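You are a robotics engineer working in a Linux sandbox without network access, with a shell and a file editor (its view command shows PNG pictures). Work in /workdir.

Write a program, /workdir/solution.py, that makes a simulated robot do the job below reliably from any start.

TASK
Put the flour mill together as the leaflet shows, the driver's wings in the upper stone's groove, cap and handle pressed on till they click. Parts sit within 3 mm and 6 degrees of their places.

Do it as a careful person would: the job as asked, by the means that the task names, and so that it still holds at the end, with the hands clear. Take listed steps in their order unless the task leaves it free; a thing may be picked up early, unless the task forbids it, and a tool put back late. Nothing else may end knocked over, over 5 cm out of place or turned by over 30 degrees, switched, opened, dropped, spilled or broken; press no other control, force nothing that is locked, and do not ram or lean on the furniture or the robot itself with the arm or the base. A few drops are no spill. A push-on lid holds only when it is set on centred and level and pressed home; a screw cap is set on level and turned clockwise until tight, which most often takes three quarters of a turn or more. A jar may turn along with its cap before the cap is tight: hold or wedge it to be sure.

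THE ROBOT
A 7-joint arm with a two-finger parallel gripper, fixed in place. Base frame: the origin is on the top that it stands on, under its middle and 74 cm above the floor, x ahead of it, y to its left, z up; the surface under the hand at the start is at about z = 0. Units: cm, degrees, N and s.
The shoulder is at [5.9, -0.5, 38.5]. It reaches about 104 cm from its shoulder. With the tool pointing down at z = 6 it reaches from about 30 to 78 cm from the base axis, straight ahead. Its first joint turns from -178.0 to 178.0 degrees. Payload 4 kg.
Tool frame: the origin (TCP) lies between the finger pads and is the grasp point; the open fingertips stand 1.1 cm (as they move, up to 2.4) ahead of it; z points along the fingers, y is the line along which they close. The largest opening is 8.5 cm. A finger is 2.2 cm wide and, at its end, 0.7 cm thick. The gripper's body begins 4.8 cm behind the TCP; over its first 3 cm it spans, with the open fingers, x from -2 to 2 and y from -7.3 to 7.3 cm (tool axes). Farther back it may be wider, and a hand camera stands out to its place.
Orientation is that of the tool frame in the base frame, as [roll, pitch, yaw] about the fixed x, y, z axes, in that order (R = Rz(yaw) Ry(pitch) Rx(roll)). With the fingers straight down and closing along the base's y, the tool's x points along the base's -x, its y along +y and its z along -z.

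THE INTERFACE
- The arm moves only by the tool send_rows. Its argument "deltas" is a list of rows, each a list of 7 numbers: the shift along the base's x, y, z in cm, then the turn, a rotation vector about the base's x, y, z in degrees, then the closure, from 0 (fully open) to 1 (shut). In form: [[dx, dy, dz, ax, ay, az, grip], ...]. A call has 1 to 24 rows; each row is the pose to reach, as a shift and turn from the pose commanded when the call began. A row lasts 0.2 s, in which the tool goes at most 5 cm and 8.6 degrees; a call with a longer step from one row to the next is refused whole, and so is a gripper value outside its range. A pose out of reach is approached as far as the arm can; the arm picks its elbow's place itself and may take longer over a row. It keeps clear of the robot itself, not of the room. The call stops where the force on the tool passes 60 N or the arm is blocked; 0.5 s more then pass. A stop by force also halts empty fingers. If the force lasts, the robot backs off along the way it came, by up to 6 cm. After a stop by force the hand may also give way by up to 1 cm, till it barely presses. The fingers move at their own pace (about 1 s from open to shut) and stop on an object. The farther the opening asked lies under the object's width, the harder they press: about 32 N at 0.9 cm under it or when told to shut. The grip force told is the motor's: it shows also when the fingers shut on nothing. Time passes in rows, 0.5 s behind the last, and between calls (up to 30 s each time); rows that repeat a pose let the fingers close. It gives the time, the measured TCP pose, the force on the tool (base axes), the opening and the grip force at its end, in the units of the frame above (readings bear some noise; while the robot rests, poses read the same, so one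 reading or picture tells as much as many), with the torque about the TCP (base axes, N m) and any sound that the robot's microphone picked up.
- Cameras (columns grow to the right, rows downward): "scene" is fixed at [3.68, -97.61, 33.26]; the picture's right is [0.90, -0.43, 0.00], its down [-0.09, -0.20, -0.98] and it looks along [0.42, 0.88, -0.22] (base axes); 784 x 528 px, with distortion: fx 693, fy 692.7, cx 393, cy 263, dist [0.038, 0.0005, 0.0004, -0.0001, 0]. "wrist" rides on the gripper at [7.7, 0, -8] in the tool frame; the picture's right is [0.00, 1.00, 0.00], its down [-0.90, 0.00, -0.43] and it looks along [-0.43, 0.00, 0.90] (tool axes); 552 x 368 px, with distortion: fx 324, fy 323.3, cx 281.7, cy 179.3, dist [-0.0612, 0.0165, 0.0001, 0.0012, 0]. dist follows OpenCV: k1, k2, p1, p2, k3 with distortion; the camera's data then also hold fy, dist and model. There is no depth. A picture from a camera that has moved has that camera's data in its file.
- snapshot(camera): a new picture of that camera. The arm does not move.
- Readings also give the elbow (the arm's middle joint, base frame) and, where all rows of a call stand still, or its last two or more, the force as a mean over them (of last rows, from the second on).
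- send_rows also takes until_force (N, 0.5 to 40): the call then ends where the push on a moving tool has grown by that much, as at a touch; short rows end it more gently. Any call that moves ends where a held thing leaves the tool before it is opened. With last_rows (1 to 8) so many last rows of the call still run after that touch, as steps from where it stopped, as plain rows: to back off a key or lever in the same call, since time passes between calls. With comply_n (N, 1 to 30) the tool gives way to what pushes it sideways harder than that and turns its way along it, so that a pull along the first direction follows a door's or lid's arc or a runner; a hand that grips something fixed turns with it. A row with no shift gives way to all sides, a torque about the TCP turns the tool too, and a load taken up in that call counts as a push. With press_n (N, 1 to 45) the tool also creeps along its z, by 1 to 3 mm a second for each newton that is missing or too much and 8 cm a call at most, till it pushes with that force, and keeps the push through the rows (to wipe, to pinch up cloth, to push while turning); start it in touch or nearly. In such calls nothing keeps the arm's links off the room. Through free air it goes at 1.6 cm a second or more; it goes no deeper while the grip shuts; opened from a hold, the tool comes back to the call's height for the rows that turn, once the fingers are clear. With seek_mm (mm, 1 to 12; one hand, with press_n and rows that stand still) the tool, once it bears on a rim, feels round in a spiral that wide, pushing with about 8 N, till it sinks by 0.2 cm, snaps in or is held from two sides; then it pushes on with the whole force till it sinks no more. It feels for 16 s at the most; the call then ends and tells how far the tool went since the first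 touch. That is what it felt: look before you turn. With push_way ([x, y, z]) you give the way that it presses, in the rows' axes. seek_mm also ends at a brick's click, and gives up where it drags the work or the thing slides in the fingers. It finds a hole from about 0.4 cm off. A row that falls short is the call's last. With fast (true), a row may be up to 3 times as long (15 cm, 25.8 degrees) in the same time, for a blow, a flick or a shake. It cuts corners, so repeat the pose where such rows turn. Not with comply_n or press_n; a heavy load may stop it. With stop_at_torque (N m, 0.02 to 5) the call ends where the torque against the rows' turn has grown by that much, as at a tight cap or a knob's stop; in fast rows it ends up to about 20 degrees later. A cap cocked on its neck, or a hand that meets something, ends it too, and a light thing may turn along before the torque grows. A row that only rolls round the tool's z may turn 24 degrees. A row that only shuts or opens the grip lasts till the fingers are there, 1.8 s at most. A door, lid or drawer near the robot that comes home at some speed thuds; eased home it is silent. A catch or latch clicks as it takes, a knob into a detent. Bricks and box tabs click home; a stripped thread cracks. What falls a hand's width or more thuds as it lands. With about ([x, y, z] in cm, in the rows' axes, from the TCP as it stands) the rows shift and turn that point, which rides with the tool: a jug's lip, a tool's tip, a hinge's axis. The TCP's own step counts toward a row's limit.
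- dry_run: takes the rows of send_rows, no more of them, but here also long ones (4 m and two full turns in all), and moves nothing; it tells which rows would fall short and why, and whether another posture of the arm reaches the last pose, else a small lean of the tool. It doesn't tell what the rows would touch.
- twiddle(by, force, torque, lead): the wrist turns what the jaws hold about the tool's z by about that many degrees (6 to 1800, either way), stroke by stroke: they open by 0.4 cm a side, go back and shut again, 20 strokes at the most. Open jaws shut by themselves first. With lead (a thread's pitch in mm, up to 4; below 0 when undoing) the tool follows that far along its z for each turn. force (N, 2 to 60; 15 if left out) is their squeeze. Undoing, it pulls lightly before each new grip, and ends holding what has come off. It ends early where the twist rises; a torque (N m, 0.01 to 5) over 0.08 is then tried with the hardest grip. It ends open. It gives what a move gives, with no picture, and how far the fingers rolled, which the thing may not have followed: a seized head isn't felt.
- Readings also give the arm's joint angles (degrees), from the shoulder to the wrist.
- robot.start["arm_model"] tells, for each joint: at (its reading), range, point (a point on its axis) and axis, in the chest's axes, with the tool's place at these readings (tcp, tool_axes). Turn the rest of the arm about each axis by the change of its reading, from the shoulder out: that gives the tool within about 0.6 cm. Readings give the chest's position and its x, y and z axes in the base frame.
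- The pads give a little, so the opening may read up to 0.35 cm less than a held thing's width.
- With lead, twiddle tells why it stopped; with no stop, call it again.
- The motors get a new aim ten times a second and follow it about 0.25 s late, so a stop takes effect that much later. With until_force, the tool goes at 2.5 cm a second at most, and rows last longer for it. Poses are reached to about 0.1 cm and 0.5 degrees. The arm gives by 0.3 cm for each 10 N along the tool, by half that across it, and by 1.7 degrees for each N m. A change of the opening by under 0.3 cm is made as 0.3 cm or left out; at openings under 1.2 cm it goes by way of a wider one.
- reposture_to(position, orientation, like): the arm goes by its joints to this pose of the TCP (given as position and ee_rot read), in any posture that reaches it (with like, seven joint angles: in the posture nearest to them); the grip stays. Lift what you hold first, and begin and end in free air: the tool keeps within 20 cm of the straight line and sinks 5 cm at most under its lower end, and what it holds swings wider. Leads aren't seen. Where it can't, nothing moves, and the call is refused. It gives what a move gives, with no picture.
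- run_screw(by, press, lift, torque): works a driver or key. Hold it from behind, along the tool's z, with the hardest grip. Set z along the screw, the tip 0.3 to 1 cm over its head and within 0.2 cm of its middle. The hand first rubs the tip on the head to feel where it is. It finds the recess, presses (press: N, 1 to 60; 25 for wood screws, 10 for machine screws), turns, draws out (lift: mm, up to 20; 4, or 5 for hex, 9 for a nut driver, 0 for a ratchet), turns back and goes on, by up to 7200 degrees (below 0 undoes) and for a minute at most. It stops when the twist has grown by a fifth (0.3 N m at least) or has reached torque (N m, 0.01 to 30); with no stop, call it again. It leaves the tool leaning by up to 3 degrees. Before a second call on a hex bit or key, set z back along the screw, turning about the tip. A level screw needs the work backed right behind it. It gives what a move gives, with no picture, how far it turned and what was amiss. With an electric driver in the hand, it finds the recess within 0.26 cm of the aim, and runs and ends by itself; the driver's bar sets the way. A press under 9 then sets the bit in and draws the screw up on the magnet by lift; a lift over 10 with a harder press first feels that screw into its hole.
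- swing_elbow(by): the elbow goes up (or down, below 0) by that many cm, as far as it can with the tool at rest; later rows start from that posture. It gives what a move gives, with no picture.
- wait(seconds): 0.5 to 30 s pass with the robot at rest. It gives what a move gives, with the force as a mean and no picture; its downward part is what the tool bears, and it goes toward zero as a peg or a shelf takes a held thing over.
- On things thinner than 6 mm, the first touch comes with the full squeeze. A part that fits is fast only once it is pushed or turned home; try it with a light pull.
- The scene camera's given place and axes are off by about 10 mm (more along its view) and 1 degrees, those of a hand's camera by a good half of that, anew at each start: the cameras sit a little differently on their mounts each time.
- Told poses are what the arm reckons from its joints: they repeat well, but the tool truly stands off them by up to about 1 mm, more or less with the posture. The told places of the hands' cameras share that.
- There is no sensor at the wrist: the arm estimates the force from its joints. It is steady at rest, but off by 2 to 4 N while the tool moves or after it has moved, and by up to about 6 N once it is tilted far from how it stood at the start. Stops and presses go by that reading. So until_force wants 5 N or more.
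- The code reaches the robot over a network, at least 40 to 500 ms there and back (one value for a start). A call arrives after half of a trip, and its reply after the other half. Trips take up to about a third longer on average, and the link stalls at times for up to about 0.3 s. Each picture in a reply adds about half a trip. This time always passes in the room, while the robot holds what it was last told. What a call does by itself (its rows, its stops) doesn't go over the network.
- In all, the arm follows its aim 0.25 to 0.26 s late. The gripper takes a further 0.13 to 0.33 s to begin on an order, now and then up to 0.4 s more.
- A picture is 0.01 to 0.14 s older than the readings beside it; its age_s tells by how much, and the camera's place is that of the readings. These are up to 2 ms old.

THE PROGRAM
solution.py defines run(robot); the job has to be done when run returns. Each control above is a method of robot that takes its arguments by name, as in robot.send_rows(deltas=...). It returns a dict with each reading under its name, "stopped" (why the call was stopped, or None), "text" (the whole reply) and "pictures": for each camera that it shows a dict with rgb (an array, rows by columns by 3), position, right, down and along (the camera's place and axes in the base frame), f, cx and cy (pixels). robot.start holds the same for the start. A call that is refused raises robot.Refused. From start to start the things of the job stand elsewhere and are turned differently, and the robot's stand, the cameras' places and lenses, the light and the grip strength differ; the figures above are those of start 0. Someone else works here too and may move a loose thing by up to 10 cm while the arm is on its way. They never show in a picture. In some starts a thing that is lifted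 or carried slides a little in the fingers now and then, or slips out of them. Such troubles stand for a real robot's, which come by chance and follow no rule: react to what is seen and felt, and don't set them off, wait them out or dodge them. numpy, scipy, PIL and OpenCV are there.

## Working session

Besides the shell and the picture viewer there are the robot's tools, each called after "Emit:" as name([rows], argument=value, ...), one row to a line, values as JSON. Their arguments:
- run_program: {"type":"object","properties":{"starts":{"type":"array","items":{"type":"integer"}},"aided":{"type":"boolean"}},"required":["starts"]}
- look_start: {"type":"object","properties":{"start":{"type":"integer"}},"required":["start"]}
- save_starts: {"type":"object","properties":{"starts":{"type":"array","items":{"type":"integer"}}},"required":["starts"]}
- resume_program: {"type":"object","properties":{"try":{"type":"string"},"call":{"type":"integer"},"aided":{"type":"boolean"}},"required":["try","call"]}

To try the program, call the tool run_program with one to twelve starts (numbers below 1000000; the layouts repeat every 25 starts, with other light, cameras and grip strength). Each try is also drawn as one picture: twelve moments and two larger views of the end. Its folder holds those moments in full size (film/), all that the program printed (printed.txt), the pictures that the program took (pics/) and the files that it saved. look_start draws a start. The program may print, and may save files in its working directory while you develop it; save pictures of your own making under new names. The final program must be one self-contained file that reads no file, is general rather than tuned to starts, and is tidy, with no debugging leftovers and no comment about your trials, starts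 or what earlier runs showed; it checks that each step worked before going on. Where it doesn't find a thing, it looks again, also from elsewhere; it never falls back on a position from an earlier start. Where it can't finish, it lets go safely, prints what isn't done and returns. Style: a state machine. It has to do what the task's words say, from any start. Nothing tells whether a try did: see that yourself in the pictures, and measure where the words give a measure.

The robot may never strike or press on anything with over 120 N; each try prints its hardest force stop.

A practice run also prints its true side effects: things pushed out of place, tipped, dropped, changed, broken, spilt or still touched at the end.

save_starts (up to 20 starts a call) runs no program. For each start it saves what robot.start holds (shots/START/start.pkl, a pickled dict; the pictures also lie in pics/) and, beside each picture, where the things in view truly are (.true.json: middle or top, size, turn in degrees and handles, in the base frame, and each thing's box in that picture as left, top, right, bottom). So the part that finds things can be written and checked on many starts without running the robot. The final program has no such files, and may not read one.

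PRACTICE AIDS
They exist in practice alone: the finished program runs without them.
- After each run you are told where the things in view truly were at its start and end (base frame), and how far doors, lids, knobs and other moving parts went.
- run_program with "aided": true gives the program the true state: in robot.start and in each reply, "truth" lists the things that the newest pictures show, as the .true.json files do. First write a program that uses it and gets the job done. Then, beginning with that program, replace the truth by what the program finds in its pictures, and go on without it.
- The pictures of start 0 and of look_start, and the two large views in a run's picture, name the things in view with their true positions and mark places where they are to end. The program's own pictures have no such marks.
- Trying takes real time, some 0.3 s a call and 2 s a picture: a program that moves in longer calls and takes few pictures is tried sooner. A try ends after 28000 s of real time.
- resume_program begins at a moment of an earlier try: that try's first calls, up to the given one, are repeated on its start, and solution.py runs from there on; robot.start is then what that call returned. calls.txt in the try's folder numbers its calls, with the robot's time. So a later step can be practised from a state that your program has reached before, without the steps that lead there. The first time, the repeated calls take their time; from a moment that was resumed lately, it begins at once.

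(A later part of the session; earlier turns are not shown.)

View /workdir/tmp/m.png

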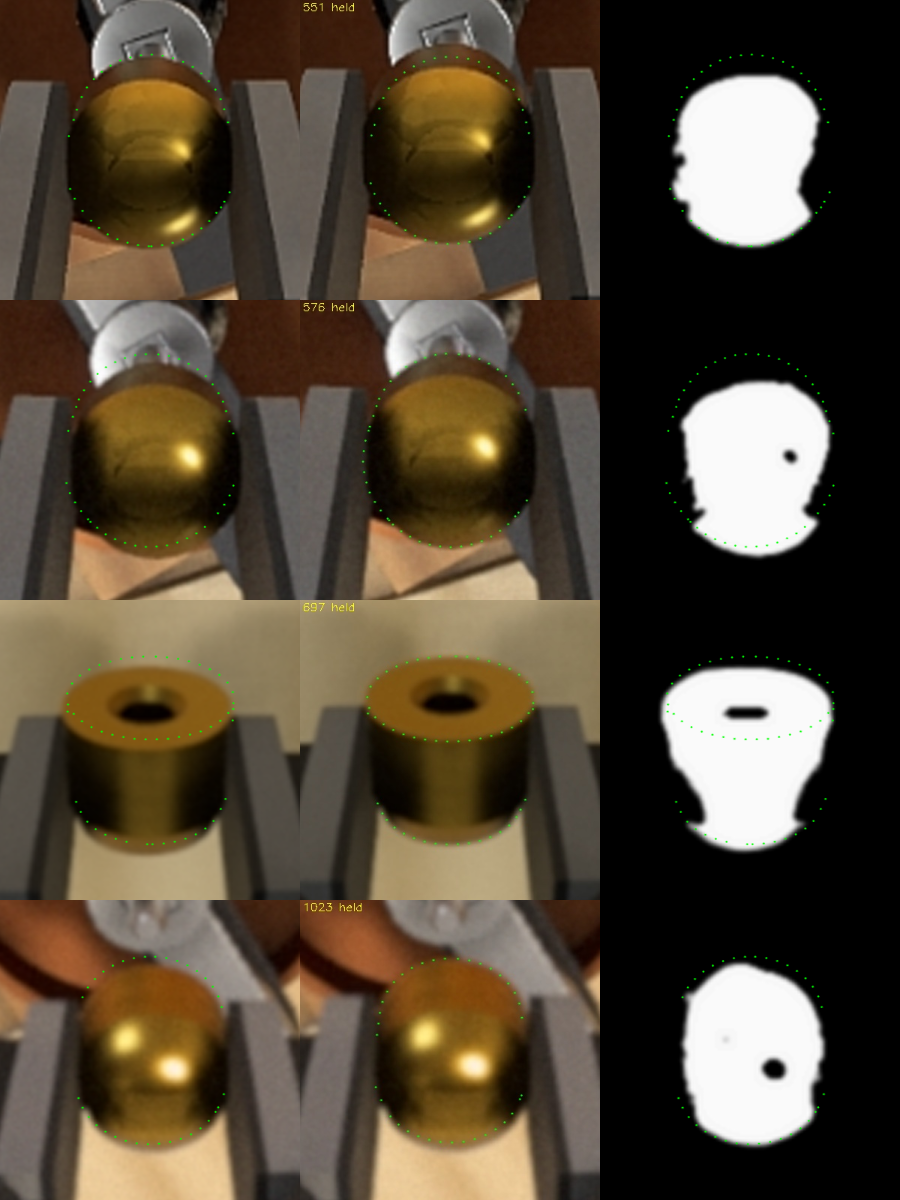

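```bash
cd /workdir && wc -l src/*.py && cat dev/build.sh && cat src/a_math.py src/b_shape.py src/c_parts.py
```

```text
   92 src/a_math.py
   89 src/b_shape.py
  167 src/c_parts.py
  217 src/d_view.py
   60 src/e_fit.py
  121 src/f_kin.py
  199 src/g_find.py
   67 src/h_world.py
  176 src/i_plan.py
   88 src/j_arm.py
  215 src/k_eyes.py
  529 src/n_job.py
 2020 total
#!/bin/bash
# usage: build.sh LIMIT [RESUME-tuple] [extra file]
cd /workdir
{ cat src/[a-z]_*.py dev/rec.py; echo "LIMIT=${1:-99}"; echo "RESUME=${2:-None}"; [ -n "$3" ] && cat "$3"; } > solution.py
python -c "exec(open('solution.py').read())" && echo built
import copy
import math
from collections import Counter, namedtuple
from contextlib import suppress
from functools import cached_property, lru_cache
from itertools import product

import cv2
import numpy as np
from scipy.linalg import block_diag
from scipy.spatial.transform import Rotation

# ----------------------------------------------------------------------------
# Poses: 4 x 4 matrices, in cm and degrees
# ----------------------------------------------------------------------------

X, Y, Z = np.eye(3)


def unit(v):
    v = np.asarray(v, float)
    return v / np.maximum(np.linalg.norm(v, axis=-1, keepdims=True), 1e-12)


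def pose(place=(0, 0, 0), axes=None):
    out = np.eye(4)
    out[:3, 3] = place
    if axes is not None:
        out[:3, :3] = axes
    return out


def shift(x=0.0, y=0.0, z=0.0):
    return pose((x, y, z))


def turn(x=0.0, y=0.0, z=0.0):
    """The turn by a rotation vector."""
    return pose(axes=cv2.Rodrigues(np.radians([float(x), float(y), float(z)]))[0])


def inverse(a):
    return pose(-a[:3, :3].T @ a[:3, 3], a[:3, :3].T)


def apply(a, points):
    return np.asarray(points, float) @ a[:3, :3].T + a[:3, 3]


def rotvec(a):
    return Rotation.from_matrix(a[:3, :3]).as_rotvec(degrees=True)


def nudged(a, step, about=None):
    """The pose a, turned by step[3:] about a point (its origin) and shifted by step[:3]."""
    about = a[:3, 3] if about is None else np.asarray(about, float)
    return pose(about + step[:3]) @ turn(*step[3:]) @ pose(-about) @ a


def change(a, b):
    """The step that takes the pose a to the pose b."""
    return np.r_[b[:3, 3] - a[:3, 3], rotvec(b @ inverse(a))]


def angle(u, v):
    return math.degrees(math.acos(max(-1.0, min(1.0, np.dot(u, v) / math.sqrt(np.dot(u, u) * np.dot(v, v) + 1e-24)))))


def heading(v):
    return math.degrees(math.atan2(v[1], v[0]))


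def wrap(degrees, period=360.0):
    return (degrees + period / 2) % period - period / 2


def swing(u, v):
    """The least turn that takes the direction u to v."""
    return turn(*(unit(np.cross(u, v)) * angle(u, v)))


def apart(a, b):
    """How far two poses are from each other, with ten degrees for a centimetre."""
    return np.linalg.norm(change(a, b) * (1, 1, 1, 0.1, 0.1, 0.1))


def between(a, b, share):
    return nudged(a, change(a, b) * share)


def raised(a, height):
    return shift(z=height) @ a


# ----------------------------------------------------------------------------
# Shapes
# ----------------------------------------------------------------------------

class Shape:
    """A body made of flat four-cornered faces, with the edges between them."""

    def __init__(self, corners, faces, stuff, edges, sides, marks):
        self.corners, self.faces, self.stuff = corners, faces, stuff
        self.edges, self.sides, self.marks = edges, sides, marks
        quads = corners[faces]
        across = np.cross(quads[:, 2] - quads[:, 0], quads[:, 3] - quads[:, 1])
        self.areas = np.linalg.norm(across, axis=1) / 2
        self.normals = unit(across)
        self.centres = quads.mean(1)
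        self.offsets = (self.normals * self.centres).sum(1)
        bend = (self.normals[sides[:, 0]] * self.normals[sides[:, 1]]).sum(1)
        self.sharp = (bend < 0.88) & marks
        self.middle = (corners.min(0) + corners.max(0)) / 2
        self.radius = np.linalg.norm(corners - self.middle, axis=1).max()

    def __add__(self, other):
        corners, faces = len(self.corners), len(self.faces)
        return Shape(np.vstack([self.corners, other.corners]),
                     np.vstack([self.faces, other.faces + corners]),
                     np.r_[self.stuff, other.stuff],
                     np.vstack([self.edges, other.edges + corners]),
                     np.vstack([self.sides, other.sides + faces]),
                     np.r_[self.marks, other.marks])

    def moved(self, by):
        return Shape(apply(by, self.corners), self.faces, self.stuff, self.edges, self.sides, self.marks)

    def scatter(self, count):
        """Points spread evenly over the surface."""
        k = np.arange(count) + 0.5
        face = np.searchsorted(np.cumsum(self.areas) / self.areas.sum(), k / count)
        u, v = (k * 0.7548777 % 1)[:, None], (k * 0.5698403 % 1)[:, None]
        q = self.corners[self.faces[face]]
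        return (q[:, 0] * (1 - u) + q[:, 1] * u) * (1 - v) + (q[:, 3] * (1 - u) + q[:, 2] * u) * v

    @cached_property
    def specks(self):
        return self.scatter(30)

    @cached_property
    def cloud(self):
        """Points on the surface and the edges, close enough to keep a finger out."""
        spacing = max(0.3, math.sqrt(self.areas.sum() / 1500))
        rims = [np.linspace(a, b, 2 + int(np.linalg.norm(b - a) / spacing))
                for a, b in self.corners[self.edges[self.sharp]]]
        return np.unique(np.vstack([self.scatter(int(self.areas.sum() / spacing ** 2))] + rims).round(2), axis=0)


def sweep(outline, profile, stuff, plain=()):
    """A closed profile of (scale, z) pairs, swept round an outline. Rings in plain show no edge."""
    n, m = len(outline), len(profile)
    corners = np.array([(x * r, y * r, z) for r, z in profile for x, y in outline], float)
    i, j = (a.ravel() for a in np.mgrid[:m, :n])
    here, beside, above = i * n + j, i * n + (j + 1) % n, (i + 1) % m * n + j
    faces = np.c_[here, beside, (i + 1) % m * n + (j + 1) % n, above]
    edges = np.r_[np.c_[here, beside], np.c_[here, above]]
    sides = np.r_[np.c_[here, (i - 1) % m * n + j], np.c_[here, i * n + (j - 1) % n]]
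    radii = np.array([r for r, _ in profile])
    real = np.r_[radii[i] > 0, radii[i] + radii[(i + 1) % m] > 0]
    marks = np.r_[~np.isin(i, plain), np.ones(n * m, bool)]
    return Shape(corners, faces, np.full(n * m, stuff), edges[real], sides[real], marks[real])


def lathe(profile, stuff, count=32, plain=()):
    """A turned body; its profile of (radius, z) goes up on the outside."""
    turns = np.arange(count) * 2 * math.pi / count
    return sweep(np.c_[np.cos(turns), np.sin(turns)], profile, stuff, plain)


def disc(radius, low, high, stuff):
    return lathe([(0, low), (radius, low), (radius, high), (0, high)], stuff, 24)


def box(xs, ys, zs, stuff):
    a, b = (xs[1] - xs[0]) / 2, (ys[1] - ys[0]) / 2
    body = sweep([(a, -b), (a, b), (-a, b), (-a, -b)], [(0, zs[0]), (1, zs[0]), (1, zs[1]), (0, zs[1])], stuff)
    return body.moved(shift(xs[0] + a, ys[0] + b))


def both(size):
    return -size / 2, size / 2


# ----------------------------------------------------------------------------
# The kit. Each part's origin is on its axis, at its foot, as it sits in the mill.
# The mill's frame: origin under the bush, x to the right, the drawer at -y.
# ----------------------------------------------------------------------------

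WOOD, OAK, PINE, TIMBER, STEEL, MIRROR, COIL, IRON, SHADE, COPPER, BRASS, GRANITE, SANDSTONE, PAPER = range(14)
PRINT = 0.01

DECK, BUSH_TOP, FRONT, SILL = 6.2, 7.0, -9.5, 0.7
STONE, GROOVE = 2.2, 0.6
SPINDLE_LENGTH, SHOULDER = 15.6, 14.35
PIN_AT, PIN_TOP = 8.2, 2.9
BOARD = 1.0


def housing_shape():
    bush = lathe([(0.75, DECK), (1.7, DECK), (1.7, 6.58), (1.4, BUSH_TOP), (0.75, BUSH_TOP)], STEEL)
    return (box(both(17), (FRONT, 7), (SILL, DECK), OAK) + box(both(17), (FRONT, 7), (0, SILL), SHADE) + bush
            + box(both(2.8), (-5.2, -4.2), (DECK, DECK + PRINT), SHADE)
            + box(both(5.65), (FRONT - PRINT, FRONT), (SILL, 4.25), SHADE))


def stone_shape(stuff):
    return lathe([(1.8, 0), (5, 0), (5, STONE), (1.8, STONE)], stuff, 48)


def runner_shape():
    stone = stone_shape(SANDSTONE)
    for ring in stone.corners.reshape(4, 48, 3):
        wall = math.asin(0.45 / ring[0, 0])
        half = np.r_[-0.98 * wall, 0.98 * wall, np.linspace(wall, math.pi - wall, 22)]
        ring[:, :2] = ring[0, 0] * np.c_[np.r_[np.cos(half), -np.cos(half)], np.r_[np.sin(half), -np.sin(half)]]
        ring[[0, 1, 24, 25], 2] = min(ring[0, 2], STONE - GROOVE)
    stone.stuff.reshape(4, 48)[2, [47, 0, 1, 23, 24, 25]] = SHADE
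    stone.marks &= (stone.stuff[stone.sides] != SHADE).any(1)
    return stone.moved(np.eye(4))


def spindle_shape():
    return (lathe([(0, 0), (0.3, 0), (0.47, 0.3), (0.47, 5.6), (0, 5.6)], MIRROR, 16)
            + box(both(0.87), both(0.87), (5.6, SHOULDER), MIRROR)
            + lathe([(0, SHOULDER), (0.35, SHOULDER), (0.35, 15.37), (0.22, SPINDLE_LENGTH), (0, SPINDLE_LENGTH)],
                    STEEL, 16))


def driver_shape():
    return (disc(1.18, 0, 2.4, IRON) + box(both(7.2), both(0.79), (0.2, 0.8), IRON)
            + box(both(0.93), both(0.93), (2.4, 2.4 + PRINT), MIRROR))


def hopper_shape():
    return lathe([(4.9, 0), (5.1, 0), (5.1, 0.6), (5.85, 0.6), (5.85, 0.8), (2.5, 0.81), (5, 3.3), (5, 4.6),
                  (4.7, 4.6), (4.7, 3.32), (1.98, 0.78), (1.98, 0.6), (4.9, 0.6)], COPPER, 40)


def bar_shape():
    foot = box((5.33, 5.7), both(1.75), (0, 0.7), IRON)
    return (box(both(11.4), both(2.2), (0.7, 1.7), IRON) + disc(0.71, 1.7, 1.7 + PRINT, MIRROR)
            + foot + foot.moved(turn(z=180)))


def crank_shape():
    pin = lathe([(0, 0.8), (0.39, 0.8), (0.39, 2.6), (0.26, PIN_TOP), (0, PIN_TOP)], STEEL, 16)
    return (disc(1.17, 0, 1.58, STEEL) + box((0.6, 9.2), both(1.55), (0, 0.8), STEEL) + pin.moved(shift(PIN_AT))
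            + box(both(0.93), both(0.93), (1.58, 1.58 + PRINT), MIRROR))


def drawer_shape():
    walls = sweep([(1, -1), (1, 1), (-1, 1), (-1, -1)],
                  [(0, 0), (1, 0), (1, 3.17), (0.5, 3.17), (0.5, 0.4), (0, 0.4)], WOOD)
    side, inner = np.sign(walls.corners[:, :2]), np.abs(walls.corners[:, :1]) < 1
    walls.corners[:, :2] = side * (np.array([2.8, 3.9]) - inner * np.where(side < 0, [0.38, PRINT], 0.38))
    knob = lathe([(0, 0.56), (0.48, 0.56), (0.48, 1.3), (0.88, 1.3), (0.88, 2.1), (0.7, 2.3), (0, 2.3)], IRON, 20)
    return (walls.moved(shift(y=3.9)) + box(both(6.6), (-0.56, 0), (0, 3.68), WOOD)
            + knob.moved(shift(z=2) @ turn(x=90)))


def cap_shape():
    return lathe([(0, 0), (1.09, 0), (1.09, 1.35), (0.99, 1.66), (0.57, 2), (0, 2)], BRASS, plain=(2, 3, 4))


def handle_shape():
    return lathe([(0, 0), (1, 0), (1.1, 2.12), (1.3, 3.4), (1.2, 4.2), (0.74, 4.6), (0, 4.6)], WOOD, plain=(2, 3, 4, 5))


def leaflet_shape():
    sheet = box(both(42), (0, 0.3), (0, 30.2), PAPER).moved(shift(0, -9.4, 0.4) @ turn(x=-30))
    return sheet + box(both(42), both(19.3), (0, 0.3), PAPER)


# A place for the pads, which close along the frame's y. The hand may tilt about that line, and its fingertips
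# pass the frame's origin by one of the depths; the shallower, the less safe, and so the dearer.
DEPTHS = ((2.0, 0.0), (1.6, 0.2), (1.25, 0.6), (0.95, 1.2), (0.65, 2.0), (0.35, 3.2))
Pinch = namedtuple("Pinch", "frame width cost tilts depths", defaults=(0.0, range(-180, 180, 10), DEPTHS))


def pinches(centre, width, abouts=(0,), cost=0.0):
    """Level pinches through a centre, turned about the part's axis."""
    return [Pinch(turn(z=about) @ pose(centre), width, cost + abs(about) / 100) for about in abouts]


def stone_pinches(abouts):
    """One finger goes into the stone's eye: straight, or for a far reach at a slant, with a corner first."""
    found = pinches((0, 3.21, 1.8), 3.58, abouts)
    for tilt, (depth, cost), about, sign in product(range(25, 61, 5), ((1.5, 1.5), (1.2, 2.2), (0.9, 3.5)), abouts, (1, -1)):
        sin, cos = math.sin(math.radians(tilt)), math.cos(math.radians(tilt))
        chord = depth * sin / cos + min(2.2 * cos, depth * cos / sin)
        if chord < 3.0:
            wall = math.sqrt(1.8 ** 2 - chord ** 2 / 4)
            tip = shift(sign * (depth * sin / cos - chord / 2 + 1.1 * cos), (5 + wall) / 2, STONE - depth + 1.1 * sin)
            found.append(Pinch(turn(z=about) @ tip, 5 - wall, cost, (-sign * tilt,), ((0.0, 0.0),)))
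    return found


class Part:
    """A thing's shape, the turn after which it looks the same (0: round), and the rolls at which it can lie."""

    def __init__(self, shape, period, rolls=(0,), pinches=()):
        self.shape, self.period, self.pinches = shape, period, pinches
        self.turns = [turn(z=yaw) for yaw in range(0, 360, period or 15)]
        self.rests = []
        for roll in rolls:
            rolled = turn(*np.atleast_1d(roll)) @ pose(-shape.middle)
            self.rests.append(shift(z=-apply(rolled, shape.corners)[:, 2].min()) @ rolled)


ASKEW, UPRIGHT, ENDWISE = range(-45, 46, 15), turn(x=90), turn(z=90)
PARTS = {
    "housing": Part(housing_shape(), 360),
    "bed stone": Part(stone_shape(GRANITE), 0, (0,), stone_pinches((0,))),
    "runner stone": Part(runner_shape(), 180, (0,), stone_pinches(range(-90, 90, 15))),
    "spindle": Part(spindle_shape(), 90, (0, 90), pinches((0, 0, 12.6), 0.87) + pinches((0, 0, 9), 0.87, cost=1)),
    "driver": Part(driver_shape(), 180, (0, 90, 180),
                   pinches((0, 0, 2.1), 2.36, ASKEW) + [Pinch(shift(0, y, 1.2) @ UPRIGHT, 2.4, 2.0) for y in (-0.5, 0.5)]
                   + [Pinch(shift(z=0.5) @ ENDWISE, 7.2, 2.0), Pinch(shift(z=1.7) @ ENDWISE, 2.36, 2.0)]),
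    "spring": Part(lathe([(0.82, 0), (1, 0), (1, 3.17), (0.82, 3.17)], COIL, 24), 0, (0, 90),
                   pinches((0, 0, 2.7), 2.06) + pinches((0, 0, 0.5), 2.06, cost=0.5)),
    "hoop": Part(lathe([(5.2, 0.2), (5.4, 0), (5.85, 0), (5.85, 5.4), (5.4, 5.4), (5.2, 5.2)], WOOD, 48), 0, (0, 90),
                 pinches((0, 5.47, 5.2), 0.74) + [Pinch(shift(0, 5.3, 2.7) @ UPRIGHT, 5.4, 2.0)]),
    "hopper": Part(hopper_shape(), 0, (0, 103, 180),
                   pinches((0, 4.78, 4.35), 0.44) + [Pinch(shift(0, 4.9, 2.3) @ UPRIGHT, 4.6, 2.0)]),
    "bar": Part(bar_shape(), 180, (0, 90, 180),
                [Pinch(shift(x, 0, 1.5), 2.2, x / 2) for x in (0, 2.5, 3.7)]
                + [Pinch(shift(2, y, 1.2) @ UPRIGHT, 1.0, 2.0) for y in (-0.6, 0.6)]),
    "crank": Part(crank_shape(), 360, (0, 90, -90, 140, -140),
                  pinches((0, 0, 1.2), 2.34, ASKEW) + pinches((2.9, 0, 0.7), 1.55, cost=1.5)
                  + [Pinch(shift(3.3, 0, 0.4) @ UPRIGHT, 0.8, 0.5), Pinch(shift(PIN_AT, 0, 1.9) @ ENDWISE, 0.78, 2.0),
                     Pinch(shift(z=1.3) @ ENDWISE, 2.34, 2.0)]
                  + [Pinch(shift(0, y, 0.79) @ UPRIGHT, 1.58, 1.5) for y in (-0.8, 0.8)]),
    "cap": Part(cap_shape(), 0, (0, 90, 180), pinches((0, 0, 1.4), 2.18) + pinches((0, 0, 0.5), 2.18, cost=0.5)),
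    "handle": Part(handle_shape(), 0, (0, 85, 180), pinches((0, 0, 3.7), 2.6) + pinches((0, 0, 1.2), 2.15, cost=1)),
    "drawer": Part(drawer_shape(), 360, (0, (0, 90), (0, -90), -90, 180),
                   [Pinch(shift(0, 1.45, 2.2) @ ENDWISE, 5.6), Pinch(shift(0, 5.5, 1.6) @ ENDWISE, 5.6, 1.0),
                    Pinch(shift(0, 7.61, 2.9), 0.38, 2.0), Pinch(shift(0, 6.9, 1.58) @ UPRIGHT, 3.17, 2.0)]
                   + [Pinch(shift(x, 4, 2.9) @ ENDWISE, 0.38, 2.0) for x in (-2.61, 2.61)]),
    "board": Part(box(both(28), both(30), (0, BOARD), PINE), 180),
    "leaflet": Part(leaflet_shape(), 360),
}

# A board carries a socket, in which the spindle stands, and a peg.
SOCKET_AT = shift(6, 11, BOARD)
SOCKET = lathe([(0.6, 0), (1.3, 0), (1.3, 2.8), (0.6, 2.8)], MIRROR, 24)
PEG = disc(0.45, 0, 1.5, MIRROR).moved(shift(-2, -7))
ROBOT_STAND = (box(both(24), (-12, 22.5), (0, 10), IRON) + disc(4, 10, 80, IRON).moved(shift(-3, 17.5))
               + disc(7, 10, 45, IRON).moved(shift(2)))
```

```bash
cd /workdir && cat src/d_view.py src/e_fit.py src/f_kin.py
```

```text
# ----------------------------------------------------------------------------
# Pictures, and fitting shapes to their edges
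# ----------------------------------------------------------------------------

# Each material's ranges of lightness, warmth and tint (against the table's) and of roughness.
ANY = (-9, 9)
LOOKS = {
    WOOD: ((-1.6, -0.12), (0.09, 0.5), (-0.15, 0.2), ANY),
    OAK: (ANY, (0.06, 0.4), (-0.15, 0.2), ANY),
    PINE: ((-0.5, 9), (-0.3, -0.08), (-0.1, 0.07), (-9, -3.6)),
    TIMBER: (ANY, (-0.27, 9), ANY, ANY),
    STEEL: ((-0.6, 9), (-9, -0.3), ANY, ANY),
    COIL: ((-0.95, 9), (-9, -0.1), ANY, (-3.8, 9)),
    IRON: ((-9, -0.42), (-9, -0.15), ANY, ANY),
    SHADE: ((-9, -0.45), ANY, ANY, ANY),
    COPPER: (ANY, (0.38, 9), (0.0, 9), ANY),
    BRASS: (ANY, (0.0, 9), (-9, -0.17), ANY),
    GRANITE: (ANY, (-9, -0.36), ANY, (-3.4, 9)),
    SANDSTONE: (ANY, (-0.37, -0.1), ANY, (-3.5, 9)),
    PAPER: ((-0.5, 9), (-9, -0.3), ANY, ANY),
}
SOFTNESS = (0.25, 0.1, 0.1, 0.5)
BEARINGS = 8


def colours(rgb):
    """Each pixel's lightness, warmth, tint and roughness."""
    red, green, blue = cv2.split(np.log(cv2.GaussianBlur(rgb, (0, 0), 1.0) + 8))
    grey = np.log(rgb.mean(2) + 8)
    grain = np.abs(cv2.GaussianBlur(grey, (0, 0), 0.7) - cv2.GaussianBlur(grey, (0, 0), 1.6))
    rough = cv2.GaussianBlur(np.log(cv2.medianBlur(grain, 5) + 0.004), (0, 0), 1.5)
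    return cv2.merge([(red + green + blue) / 3, red - blue, red + blue - 2 * green, rough])


def table_colour(views):
    seen = np.concatenate([colours(view.rgb)[::4, ::4].reshape(-1, 4) for view in views])
    return np.median(seen[seen[:, 1] > min(0.45, np.percentile(seen[:, 1], 85))], axis=0) * (1, 1, 1, 0)


class View:
    """One picture of the hand camera, with what is known to stand in its way."""

    def __init__(self, picture, tool, mount, table):
        self.rgb = np.asarray(picture["rgb"], np.float32)[:, :, :3]
        self.size = np.array(self.rgb.shape[1::-1])
        self.focal = np.array([picture["f"], picture.get("fy", picture["f"])], float)
        self.centre = np.array([picture["cx"], picture["cy"]], float)
        self.lens = np.asarray(picture.get("dist", np.zeros(5)), float)
        self.tool, self.table = tool, table
        self.screens = []
        self.mounted(mount)
        red, green, blue = cv2.split(self.rgb)
        self.tones = cv2.merge([(red + green + blue) / 3, (red - blue) * 0.9, (red + blue - 2 * green) * 0.9])

    def mounted(self, mount):
        self.camera = self.tool @ mount
        self.from_base = inverse(self.camera)
        self.eye = self.camera[:3, 3]

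    def taken_from(self, tool):
        """The same picture as if the hand had stood elsewhere, which is true of what it holds."""
        twin = copy.copy(self)
        twin.edges, twin.materials, twin.tool = self.edges, self.materials, tool
        twin.mounted(inverse(self.tool) @ self.camera)
        twin.screens = [(self.hand[0], tool)]
        return twin

    @cached_property
    def materials(self):
        """For each pixel and material, from 0 to 100: how like it the pixel looks."""
        features = cv2.split((colours(self.rgb) - self.table).astype(np.float32))
        out = np.zeros(self.rgb.shape[:2] + (PAPER + 1,), np.int8)
        for stuff, ranges in LOOKS.items():
            like = 100.0
            for value, (low, high), soft in zip(features, ranges, SOFTNESS):
                like = like * np.clip(np.minimum(value - low, high - value) / soft + 0.5, 0, 1)
            out[..., stuff] = cv2.GaussianBlur(like, (0, 0), 0.8)
        return out

    @cached_property
    def edges(self):
        """For each pixel and bearing, from 0 to 100: how plainly an edge runs by it, across that bearing."""
        tones = cv2.GaussianBlur(self.tones, (0, 0), 0.9)
        gain = np.sqrt(140 / (tones[..., 0] + 20))
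        right, down = (cv2.Sobel(tones, cv2.CV_32F, *way, scale=1 / 8) for way in ((1, 0), (0, 1)))
        busy = cv2.GaussianBlur(np.sqrt((right ** 2 + down ** 2).sum(2)) * gain, (0, 0), 5)
        out = np.zeros(self.rgb.shape[:2] + (BEARINGS,), np.int8)
        x, y = np.meshgrid(np.arange(-5, 6), np.arange(-5, 6))
        for k in range(BEARINGS):
            c, s = math.cos(k * math.pi / BEARINGS), math.sin(k * math.pi / BEARINGS)
            stroke = np.exp(-(x * c + y * s) ** 2 / 0.5 - (y * c - x * s) ** 2 / 12)
            over, along = (np.sqrt((cv2.filter2D(slope, -1, stroke / stroke.sum()) ** 2).sum(2))
                           for slope in (right * c + down * s, down * c - right * s))
            strength = np.maximum(over - along, 0) * gain
            out[..., k] = 100 * strength ** 2 / (strength ** 2 + (1.5 + 0.6 * busy) ** 2)
        return out

    def read(self, maps, pixels, layer):
        x, y = np.moveaxis(np.clip(pixels + 0.5, 0, self.size - 1).astype(int), -1, 0)
        return maps[y, x, layer] / 100

    def pixels(self, points):
        p = apply(self.from_base, points)
        depth = np.maximum(p[..., 2], 0.5)
        x, y = np.clip(p[..., 0] / depth, -1.5, 1.5), np.clip(p[..., 1] / depth, -1.5, 1.5)
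        k1, k2, p1, p2, k3 = self.lens
        rr = x * x + y * y
        gain = 1 + rr * (k1 + rr * (k2 + rr * k3))
        bent = np.stack([x * gain + 2 * p1 * x * y + p2 * (rr + 2 * x * x),
                         y * gain + p1 * (rr + 2 * y * y) + 2 * p2 * x * y], -1)
        return bent * self.focal + self.centre

    def scale(self, point):
        """Pixels to the centimetre at a point."""
        return self.focal[0] / np.linalg.norm(self.eye - point)

    def framed(self, pixels, margin=3):
        return ((pixels > margin) & (pixels < self.size - 1 - margin)).all(-1)

    def open_to(self, points):
        """Which points are in the picture and not behind the fingers or other known things."""
        seen = self.framed(self.pixels(points))
        for shape, at in self.screens:
            local = inverse(at)
            seen[seen] = ~hidden(shape, apply(local, self.eye), apply(local, points[seen]))
        return seen


def hidden(shape, eye, points, slack=0.06):
    """Which points lie behind the shape, seen from the eye."""
    out = np.zeros(len(points), bool)
    rays = points - eye
    reach = np.linalg.norm(rays, axis=1)
    rays = rays / reach[:, None]
    near = np.linalg.norm(np.cross(rays, shape.middle - eye), axis=1) < shape.radius
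    if not near.any():
        return out
    height = shape.normals @ eye - shape.offsets
    front = (height > 1e-6) & (shape.areas > 1e-9)
    quads = shape.corners[shape.faces[front]] - eye
    rays32 = rays[near].astype(np.float32)
    hit = rays32 @ -shape.normals[front].T.astype(np.float32) * (reach[near, None] - slack) > height[front]
    for k in range(4):
        wall = unit(np.cross(quads[:, k], quads[:, (k + 1) % 4]))
        hit &= rays32 @ wall.T.astype(np.float32) <= -1e-6 * np.abs(wall).sum(1)
    out[near] = hit.any(1)
    return out


def sample(image, pixels):
    flat = np.ascontiguousarray(pixels, np.float32).reshape(len(pixels), -1, 2)
    taken = cv2.remap(image, flat, None, cv2.INTER_LINEAR, borderMode=cv2.BORDER_REPLICATE)
    return taken.reshape(pixels.shape[:-1] + image.shape[2:])


def outline(shape, at, view, spacing=3.0):
    """Points on the edges that the view should show: places, directions, faces, and which are on a contour."""
    eye = apply(inverse(at), view.eye)
    facing = (shape.normals @ eye > shape.offsets)[shape.sides]
    shown = np.flatnonzero((facing[:, 0] != facing[:, 1]) | (shape.sharp & facing.any(1)))
    ends = shape.corners[shape.edges[shown]]
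    pixels = view.pixels(apply(at, ends))
    lengths = np.minimum(np.linalg.norm(pixels[:, 1] - pixels[:, 0], axis=1), 600) + 1e-9
    total = np.cumsum(lengths)
    along = np.arange(spacing / 2, total[-1], spacing)
    edge = np.searchsorted(total, along)
    share = 1 - (total[edge] - along) / lengths[edge]
    ways = ends[edge, 1] - ends[edge, 0]
    points = ends[edge, 0] + ways * share[:, None]
    keep = view.open_to(apply(at, points))
    keep[keep] = ~hidden(shape, eye, points[keep])
    edge = shown[edge[keep]]
    face = shape.sides[edge, (shape.areas[shape.sides[edge]] * facing[edge]).argmax(1)]
    return apply(at, points[keep]), unit(ways[keep]) @ at[:3, :3].T, face, ~facing[edge].all(1)


def across(view, points, ways):
    """The pixels of edge points and the picture's directions across the edges there."""
    pixels = view.pixels(points)
    along = unit(view.pixels(points + 0.05 * ways) - pixels)
    return pixels, np.c_[along[:, 1], -along[:, 0]]


def contrast(view, pixels, normals, reach, blend):
    """How sharply the picture changes at steps of half a pixel across each edge point."""
    steps = np.arange(-reach - 1, reach + 1.01, 0.5)
    sideways = np.arange(-blend, blend + 0.01, 1.0)
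    tangents = np.c_[-normals[:, 1], normals[:, 0]]
    grid = (pixels[:, None, None] + steps[:, None, None] * normals[:, None, None]
            + sideways[:, None] * tangents[:, None, None])
    tones = sample(view.tones, grid).mean(2)
    slope = (tones[:, 4:] - tones[:, :-4] + tones[:, 3:-1] - tones[:, 1:-3]) / 3
    level = (tones[:, 4:, 0] + tones[:, :-4, 0]) / 2
    return steps[2:-2], np.linalg.norm(slope, axis=2) * np.sqrt(140 / (level + 20))


def pulls(view, pixels, normals, spread, blend):
    """For each edge point, the way to the picture's likeliest edge near it, and the trust in that."""
    steps, strength = contrast(view, pixels, normals, math.ceil(2.5 * spread) + 1, blend)
    left, here, right = strength[:, :-2], strength[:, 1:-1], strength[:, 2:]
    peak = (here >= left) & (here > right)
    places = steps[1:-1] + 0.25 * (left - right) / np.minimum(left + right - 2 * here, -1e-6) * peak
    odds = peak * here ** 3 / (here ** 2.5 + 5.0 ** 2.5) * np.exp(-0.5 * (places / spread) ** 2)
    total = odds.sum(1) + 1e-9
    mean = (odds * places).sum(1) / total
    scatter = (odds * (places - mean[:, None]) ** 2).sum(1) / total
    return mean, total / (total + 1.0) / (1 + 4 * scatter / spread ** 2)


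def slopes(view, points, normals, about):
    """How each edge point moves across its edge for a step of its body (cm and degrees)."""
    local = apply(view.from_base, points)
    scaled = normals * view.focal
    push = np.c_[scaled, -(scaled * local[:, :2]).sum(1) / local[:, 2]] / local[:, 2:] @ view.camera[:3, :3].T
    return np.c_[push, np.radians(np.cross(points - about, push))]


def leeway(shifts, turns, axes=np.eye(3)):
    """The weight of a belief that a pose is right to within these spreads along and about the axes."""
    frame = np.kron(np.eye(2), axes[:3, :3])
    return frame @ np.diag(np.r_[shifts * np.ones(3), turns * np.ones(3)] ** -2.0) @ frame.T


def evidence(shape, at, view, spread):
    """The edge points of a shape in a view: places, normals, pulls and weights."""
    points, ways, _, _ = outline(shape, at, view)
    if len(points) < 4:
        return None
    pixels, normals = across(view, points, ways)
    speckle = max(5, round(0.35 * view.scale(points[0]))) if shape.stuff[0] in (GRANITE, SANDSTONE, COIL) else 2
    pull, trust = pulls(view, pixels, normals, spread, speckle)
    return points, normals, pull, trust / (1 + (pull / spread) ** 2) / (spread * (1 + len(points) / 25))


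def fit(shape, at, views, belief, spreads=(4, 3, 3, 2, 2, 1.5, 1.5, 1, 1), about=None, expected=None):
    """Draws a pose onto the edges in the views. Gives it, and the weight that the views gave it."""
    about = shape.middle if about is None else about
    expected = at if expected is None else expected
    for spread in spreads:
        centre = apply(at, about)
        seen, push = np.zeros((6, 6)), belief @ change(at @ pose(about), expected @ pose(about))
        for view in views:
            found = evidence(shape, at, view, spread)
            if found:
                points, normals, pull, weight = found
                rows = slopes(view, points, normals, centre)
                seen += rows.T @ (rows * weight[:, None])
                push += rows.T @ (weight * pull * 1.3)
        at = nudged(at, np.linalg.solve(belief + seen, push), centre)
    return at, seen


def calibrate(things, views, mount, spreads):
    """Fits the camera's place on the hand together with upright things that it saw from several sides."""
    poses, first = [at for _, at in things], mount
    on_hand, standing = leeway(1.5, 1.5), leeway((5, 5, 0.02), (0.1, 0.1, 10))
    for spread in spreads:
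        weights = block_diag(on_hand, *[standing] * len(poses))
        push = weights @ np.concatenate([change(mount, first)]
                                        + [change(now, at) for now, (_, at) in zip(poses, things)])
        for view in views:
            view.mounted(mount)
            for k, (shape, _) in enumerate(things):
                found = evidence(shape, poses[k], view, spread)
                if found:
                    points, normals, pull, weight = found
                    rows = np.zeros((len(points), len(push)))
                    rows[:, :6] = -slopes(view, points, normals, view.eye) @ np.kron(np.eye(2), view.tool[:3, :3])
                    rows[:, 6 * k + 6:6 * k + 12] = slopes(view, points, normals, poses[k][:3, 3])
                    weights += rows.T @ (rows * weight[:, None])
                    push += rows.T @ (weight * pull * 1.3)
        steps = np.linalg.solve(weights, push).reshape(-1, 6)
        mount = nudged(mount, steps[0])
        poses = [nudged(at, step) for at, step in zip(poses, steps[1:])]
    return mount, poses


# ----------------------------------------------------------------------------
# The arm's reach and the hand's bulk
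# ----------------------------------------------------------------------------

SHOULDER_AT = np.array([6.0, 0.0, 38.48])
UPPER_ARM, FOREARM, WRIST_TO_TCP = 42.08, 31.44, 30.95
FARTHEST, NEAREST = 73.0, 25.2
FULL_OPENING = 8.52
DOWN = np.diag([1.0, -1.0, -1.0, 1.0])


def joints_for(tool):
    """The joint angles with the elbow up, or None out of reach."""
    wrist = tool[:3, 3] - WRIST_TO_TCP * tool[:3, 2] - SHOULDER_AT
    span = math.sqrt(wrist @ wrist)
    if not NEAREST - 0.3 < span < FARTHEST + 0.2:
        return None
    elbow = math.acos((span ** 2 - UPPER_ARM ** 2 - FOREARM ** 2) / (2 * UPPER_ARM * FOREARM))
    lean = (math.atan2(math.hypot(wrist[0], wrist[1]), wrist[2])
            - math.atan2(FOREARM * math.sin(elbow), UPPER_ARM + FOREARM * math.cos(elbow)))
    base = heading(wrist)
    m = (turn(y=-math.degrees(lean + elbow)) @ turn(z=-base) @ tool)[:3, :3] * (-1, -1, 1)
    return np.array([base, math.degrees(lean), 0.0, math.degrees(elbow), -heading(m[:, 2]),
                     angle(m[:, 2], Z), -heading((-m[2, 0], m[2, 1]))])


def passable(tool):
    q = joints_for(tool)
    return q is not None and abs(q[4]) < 125 and 5 < q[5] < 118


def strain(tool):
    """How near the pose is to the arm's limits: 0 at ease, infinite beyond them."""
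    q = joints_for(tool)
    if q is None or abs(q[4]) > 115 or not 10 < q[5] < 114 or abs(q[6]) > 168:
        return math.inf
    over = ((28 - q[3]) / 15, (q[3] - 135) / 10, (abs(q[4]) - 70) / 40, (22 - q[5]) / 12, (q[5] - 102) / 12,
            (abs(q[6]) - 125) / 35)
    return sum(max(v, 0) ** 2 for v in over)


def stance(tool):
    """A pose as its bearing, radius and height, the tool's tilt about the radial and side axes, and its spin."""
    arm = tool[:3, 3] - SHOULDER_AT
    local = turn(z=-heading(arm)) @ tool
    tilt = swing(-Z, local[:3, 2])
    return np.r_[heading(arm), math.hypot(*arm[:2]), tool[2, 3], rotvec(tilt)[:2],
                 heading((inverse(tilt) @ local)[:3, 0])]


def from_stance(s):
    return shift(*SHOULDER_AT[:2]) @ turn(z=s[0]) @ shift(s[1], 0, s[2]) @ turn(s[3], s[4]) @ turn(z=s[5]) @ DOWN


def within_reach(tool):
    """The pose, leant about the TCP just as far as the wrist needs to get there."""
    arm = tool[:3, 3] - SHOULDER_AT
    span = np.linalg.norm(arm - WRIST_TO_TCP * tool[:3, 2])
    allowed = min(max(span, NEAREST), FARTHEST)
    if allowed == span:
        return tool
    far = np.linalg.norm(arm)
    wanted = math.acos(np.clip((far ** 2 + WRIST_TO_TCP ** 2 - allowed ** 2) / (2 * far * WRIST_TO_TCP), -1, 1))
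    by = unit(np.cross(tool[:3, 2], arm)) * (angle(tool[:3, 2], arm) - math.degrees(wanted))
    return nudged(tool, np.r_[0, 0, 0, by])


def fingertip(opening):
    """How far the fingertips stand ahead of the TCP."""
    return math.sqrt(5.715 ** 2 - (0.5 * opening - 0.6) ** 2) - 3.29


@lru_cache(256)
def finger_boxes(opening):
    """The moving part of the hand, as (low, high) corners in the tool's frame."""
    inner, tip = opening / 2, fingertip(opening)
    one = np.array([[(-1.1, inner, tip - 1.3), (1.1, inner + 0.75, tip)],
                    [(-1.1, inner, tip - 3.75), (1.1, inner + 1.3, tip - 1.3)],
                    [(-1.9, inner, tip - 5.5), (1.9, inner + 3.1, tip - 3.75)],
                    [(-1.95, inner * 0.6, -6.5), (1.95, min(inner + 2.6, 5.5), max(tip - 5.5, -4.8))],
                    [(-1.25, inner, -5.9), (1.25, min(inner + 4.2, 7.4), max(tip - 5.5, -4.8))]])
    other = one.copy()
    other[:, :, 1] = -one[:, ::-1, 1]
    return np.r_[one, other]


BODY_BOXES = np.array([[(-1.15, -3.8, -7.0), (1.15, 3.8, -4.85)],
                       [(-1.25, -7.4, -9.5), (1.25, 7.4, -5.85)],
                       [(-2.0, -4.5, -9.5), (2.0, 4.5, -6.2)],
                       [(-3.8, -4.3, -26.0), (3.8, 4.3, -7.0)],
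                       [(3.5, -1.7, -12.0), (10.2, 1.7, -6.0)],
                       [(-5.9, -2.2, -11.5), (-3.0, 2.2, -6.0)],
                       [(3.0, -5.0, -17.0), (8.6, 5.0, -10.8)],
                       [(-5.5, -6.0, -36.5), (5.5, 6.0, -22.0)]])
BOX_CORNERS = np.array([(i, j, k) for i in (0, 1) for j in (0, 1) for k in (0, 1)])


def corners_of(boxes):
    return np.where(BOX_CORNERS, boxes[:, None, 1], boxes[:, None, 0]).reshape(-1, 3)


def cloud_gap(frame, boxes, cloud, most=3.0):
    """How near boxes that ride with a frame come to a cloud of points; below zero where they take one in."""
    local = (cloud - frame[:3, 3]) @ frame[:3, :3]
    for axis in (2, 0, 1):
        along = local[:, axis]
        local = local[(along > boxes[:, 0, axis].min() - most) & (along < boxes[:, 1, axis].max() + most)]
    x, y, z = (np.maximum(boxes[:, 0, axis, None] - along, along - boxes[:, 1, axis, None])
               for axis, along in enumerate(local.T))
    inside = np.maximum(np.maximum(x, y), z).min(initial=most)
    if inside <= 0:
        return inside
    return math.sqrt((np.maximum(x, 0) ** 2 + np.maximum(y, 0) ** 2 + np.maximum(z, 0) ** 2).min(initial=most ** 2))


def hand_shape(opening):
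    boxes = finger_boxes(opening)
    parts = [box(*b.T, IRON) for b in boxes[[0, 1, 2, 5, 6, 7]] + np.array([[-0.06], [0.06]])]
    return sum(parts[1:], parts[0])
```

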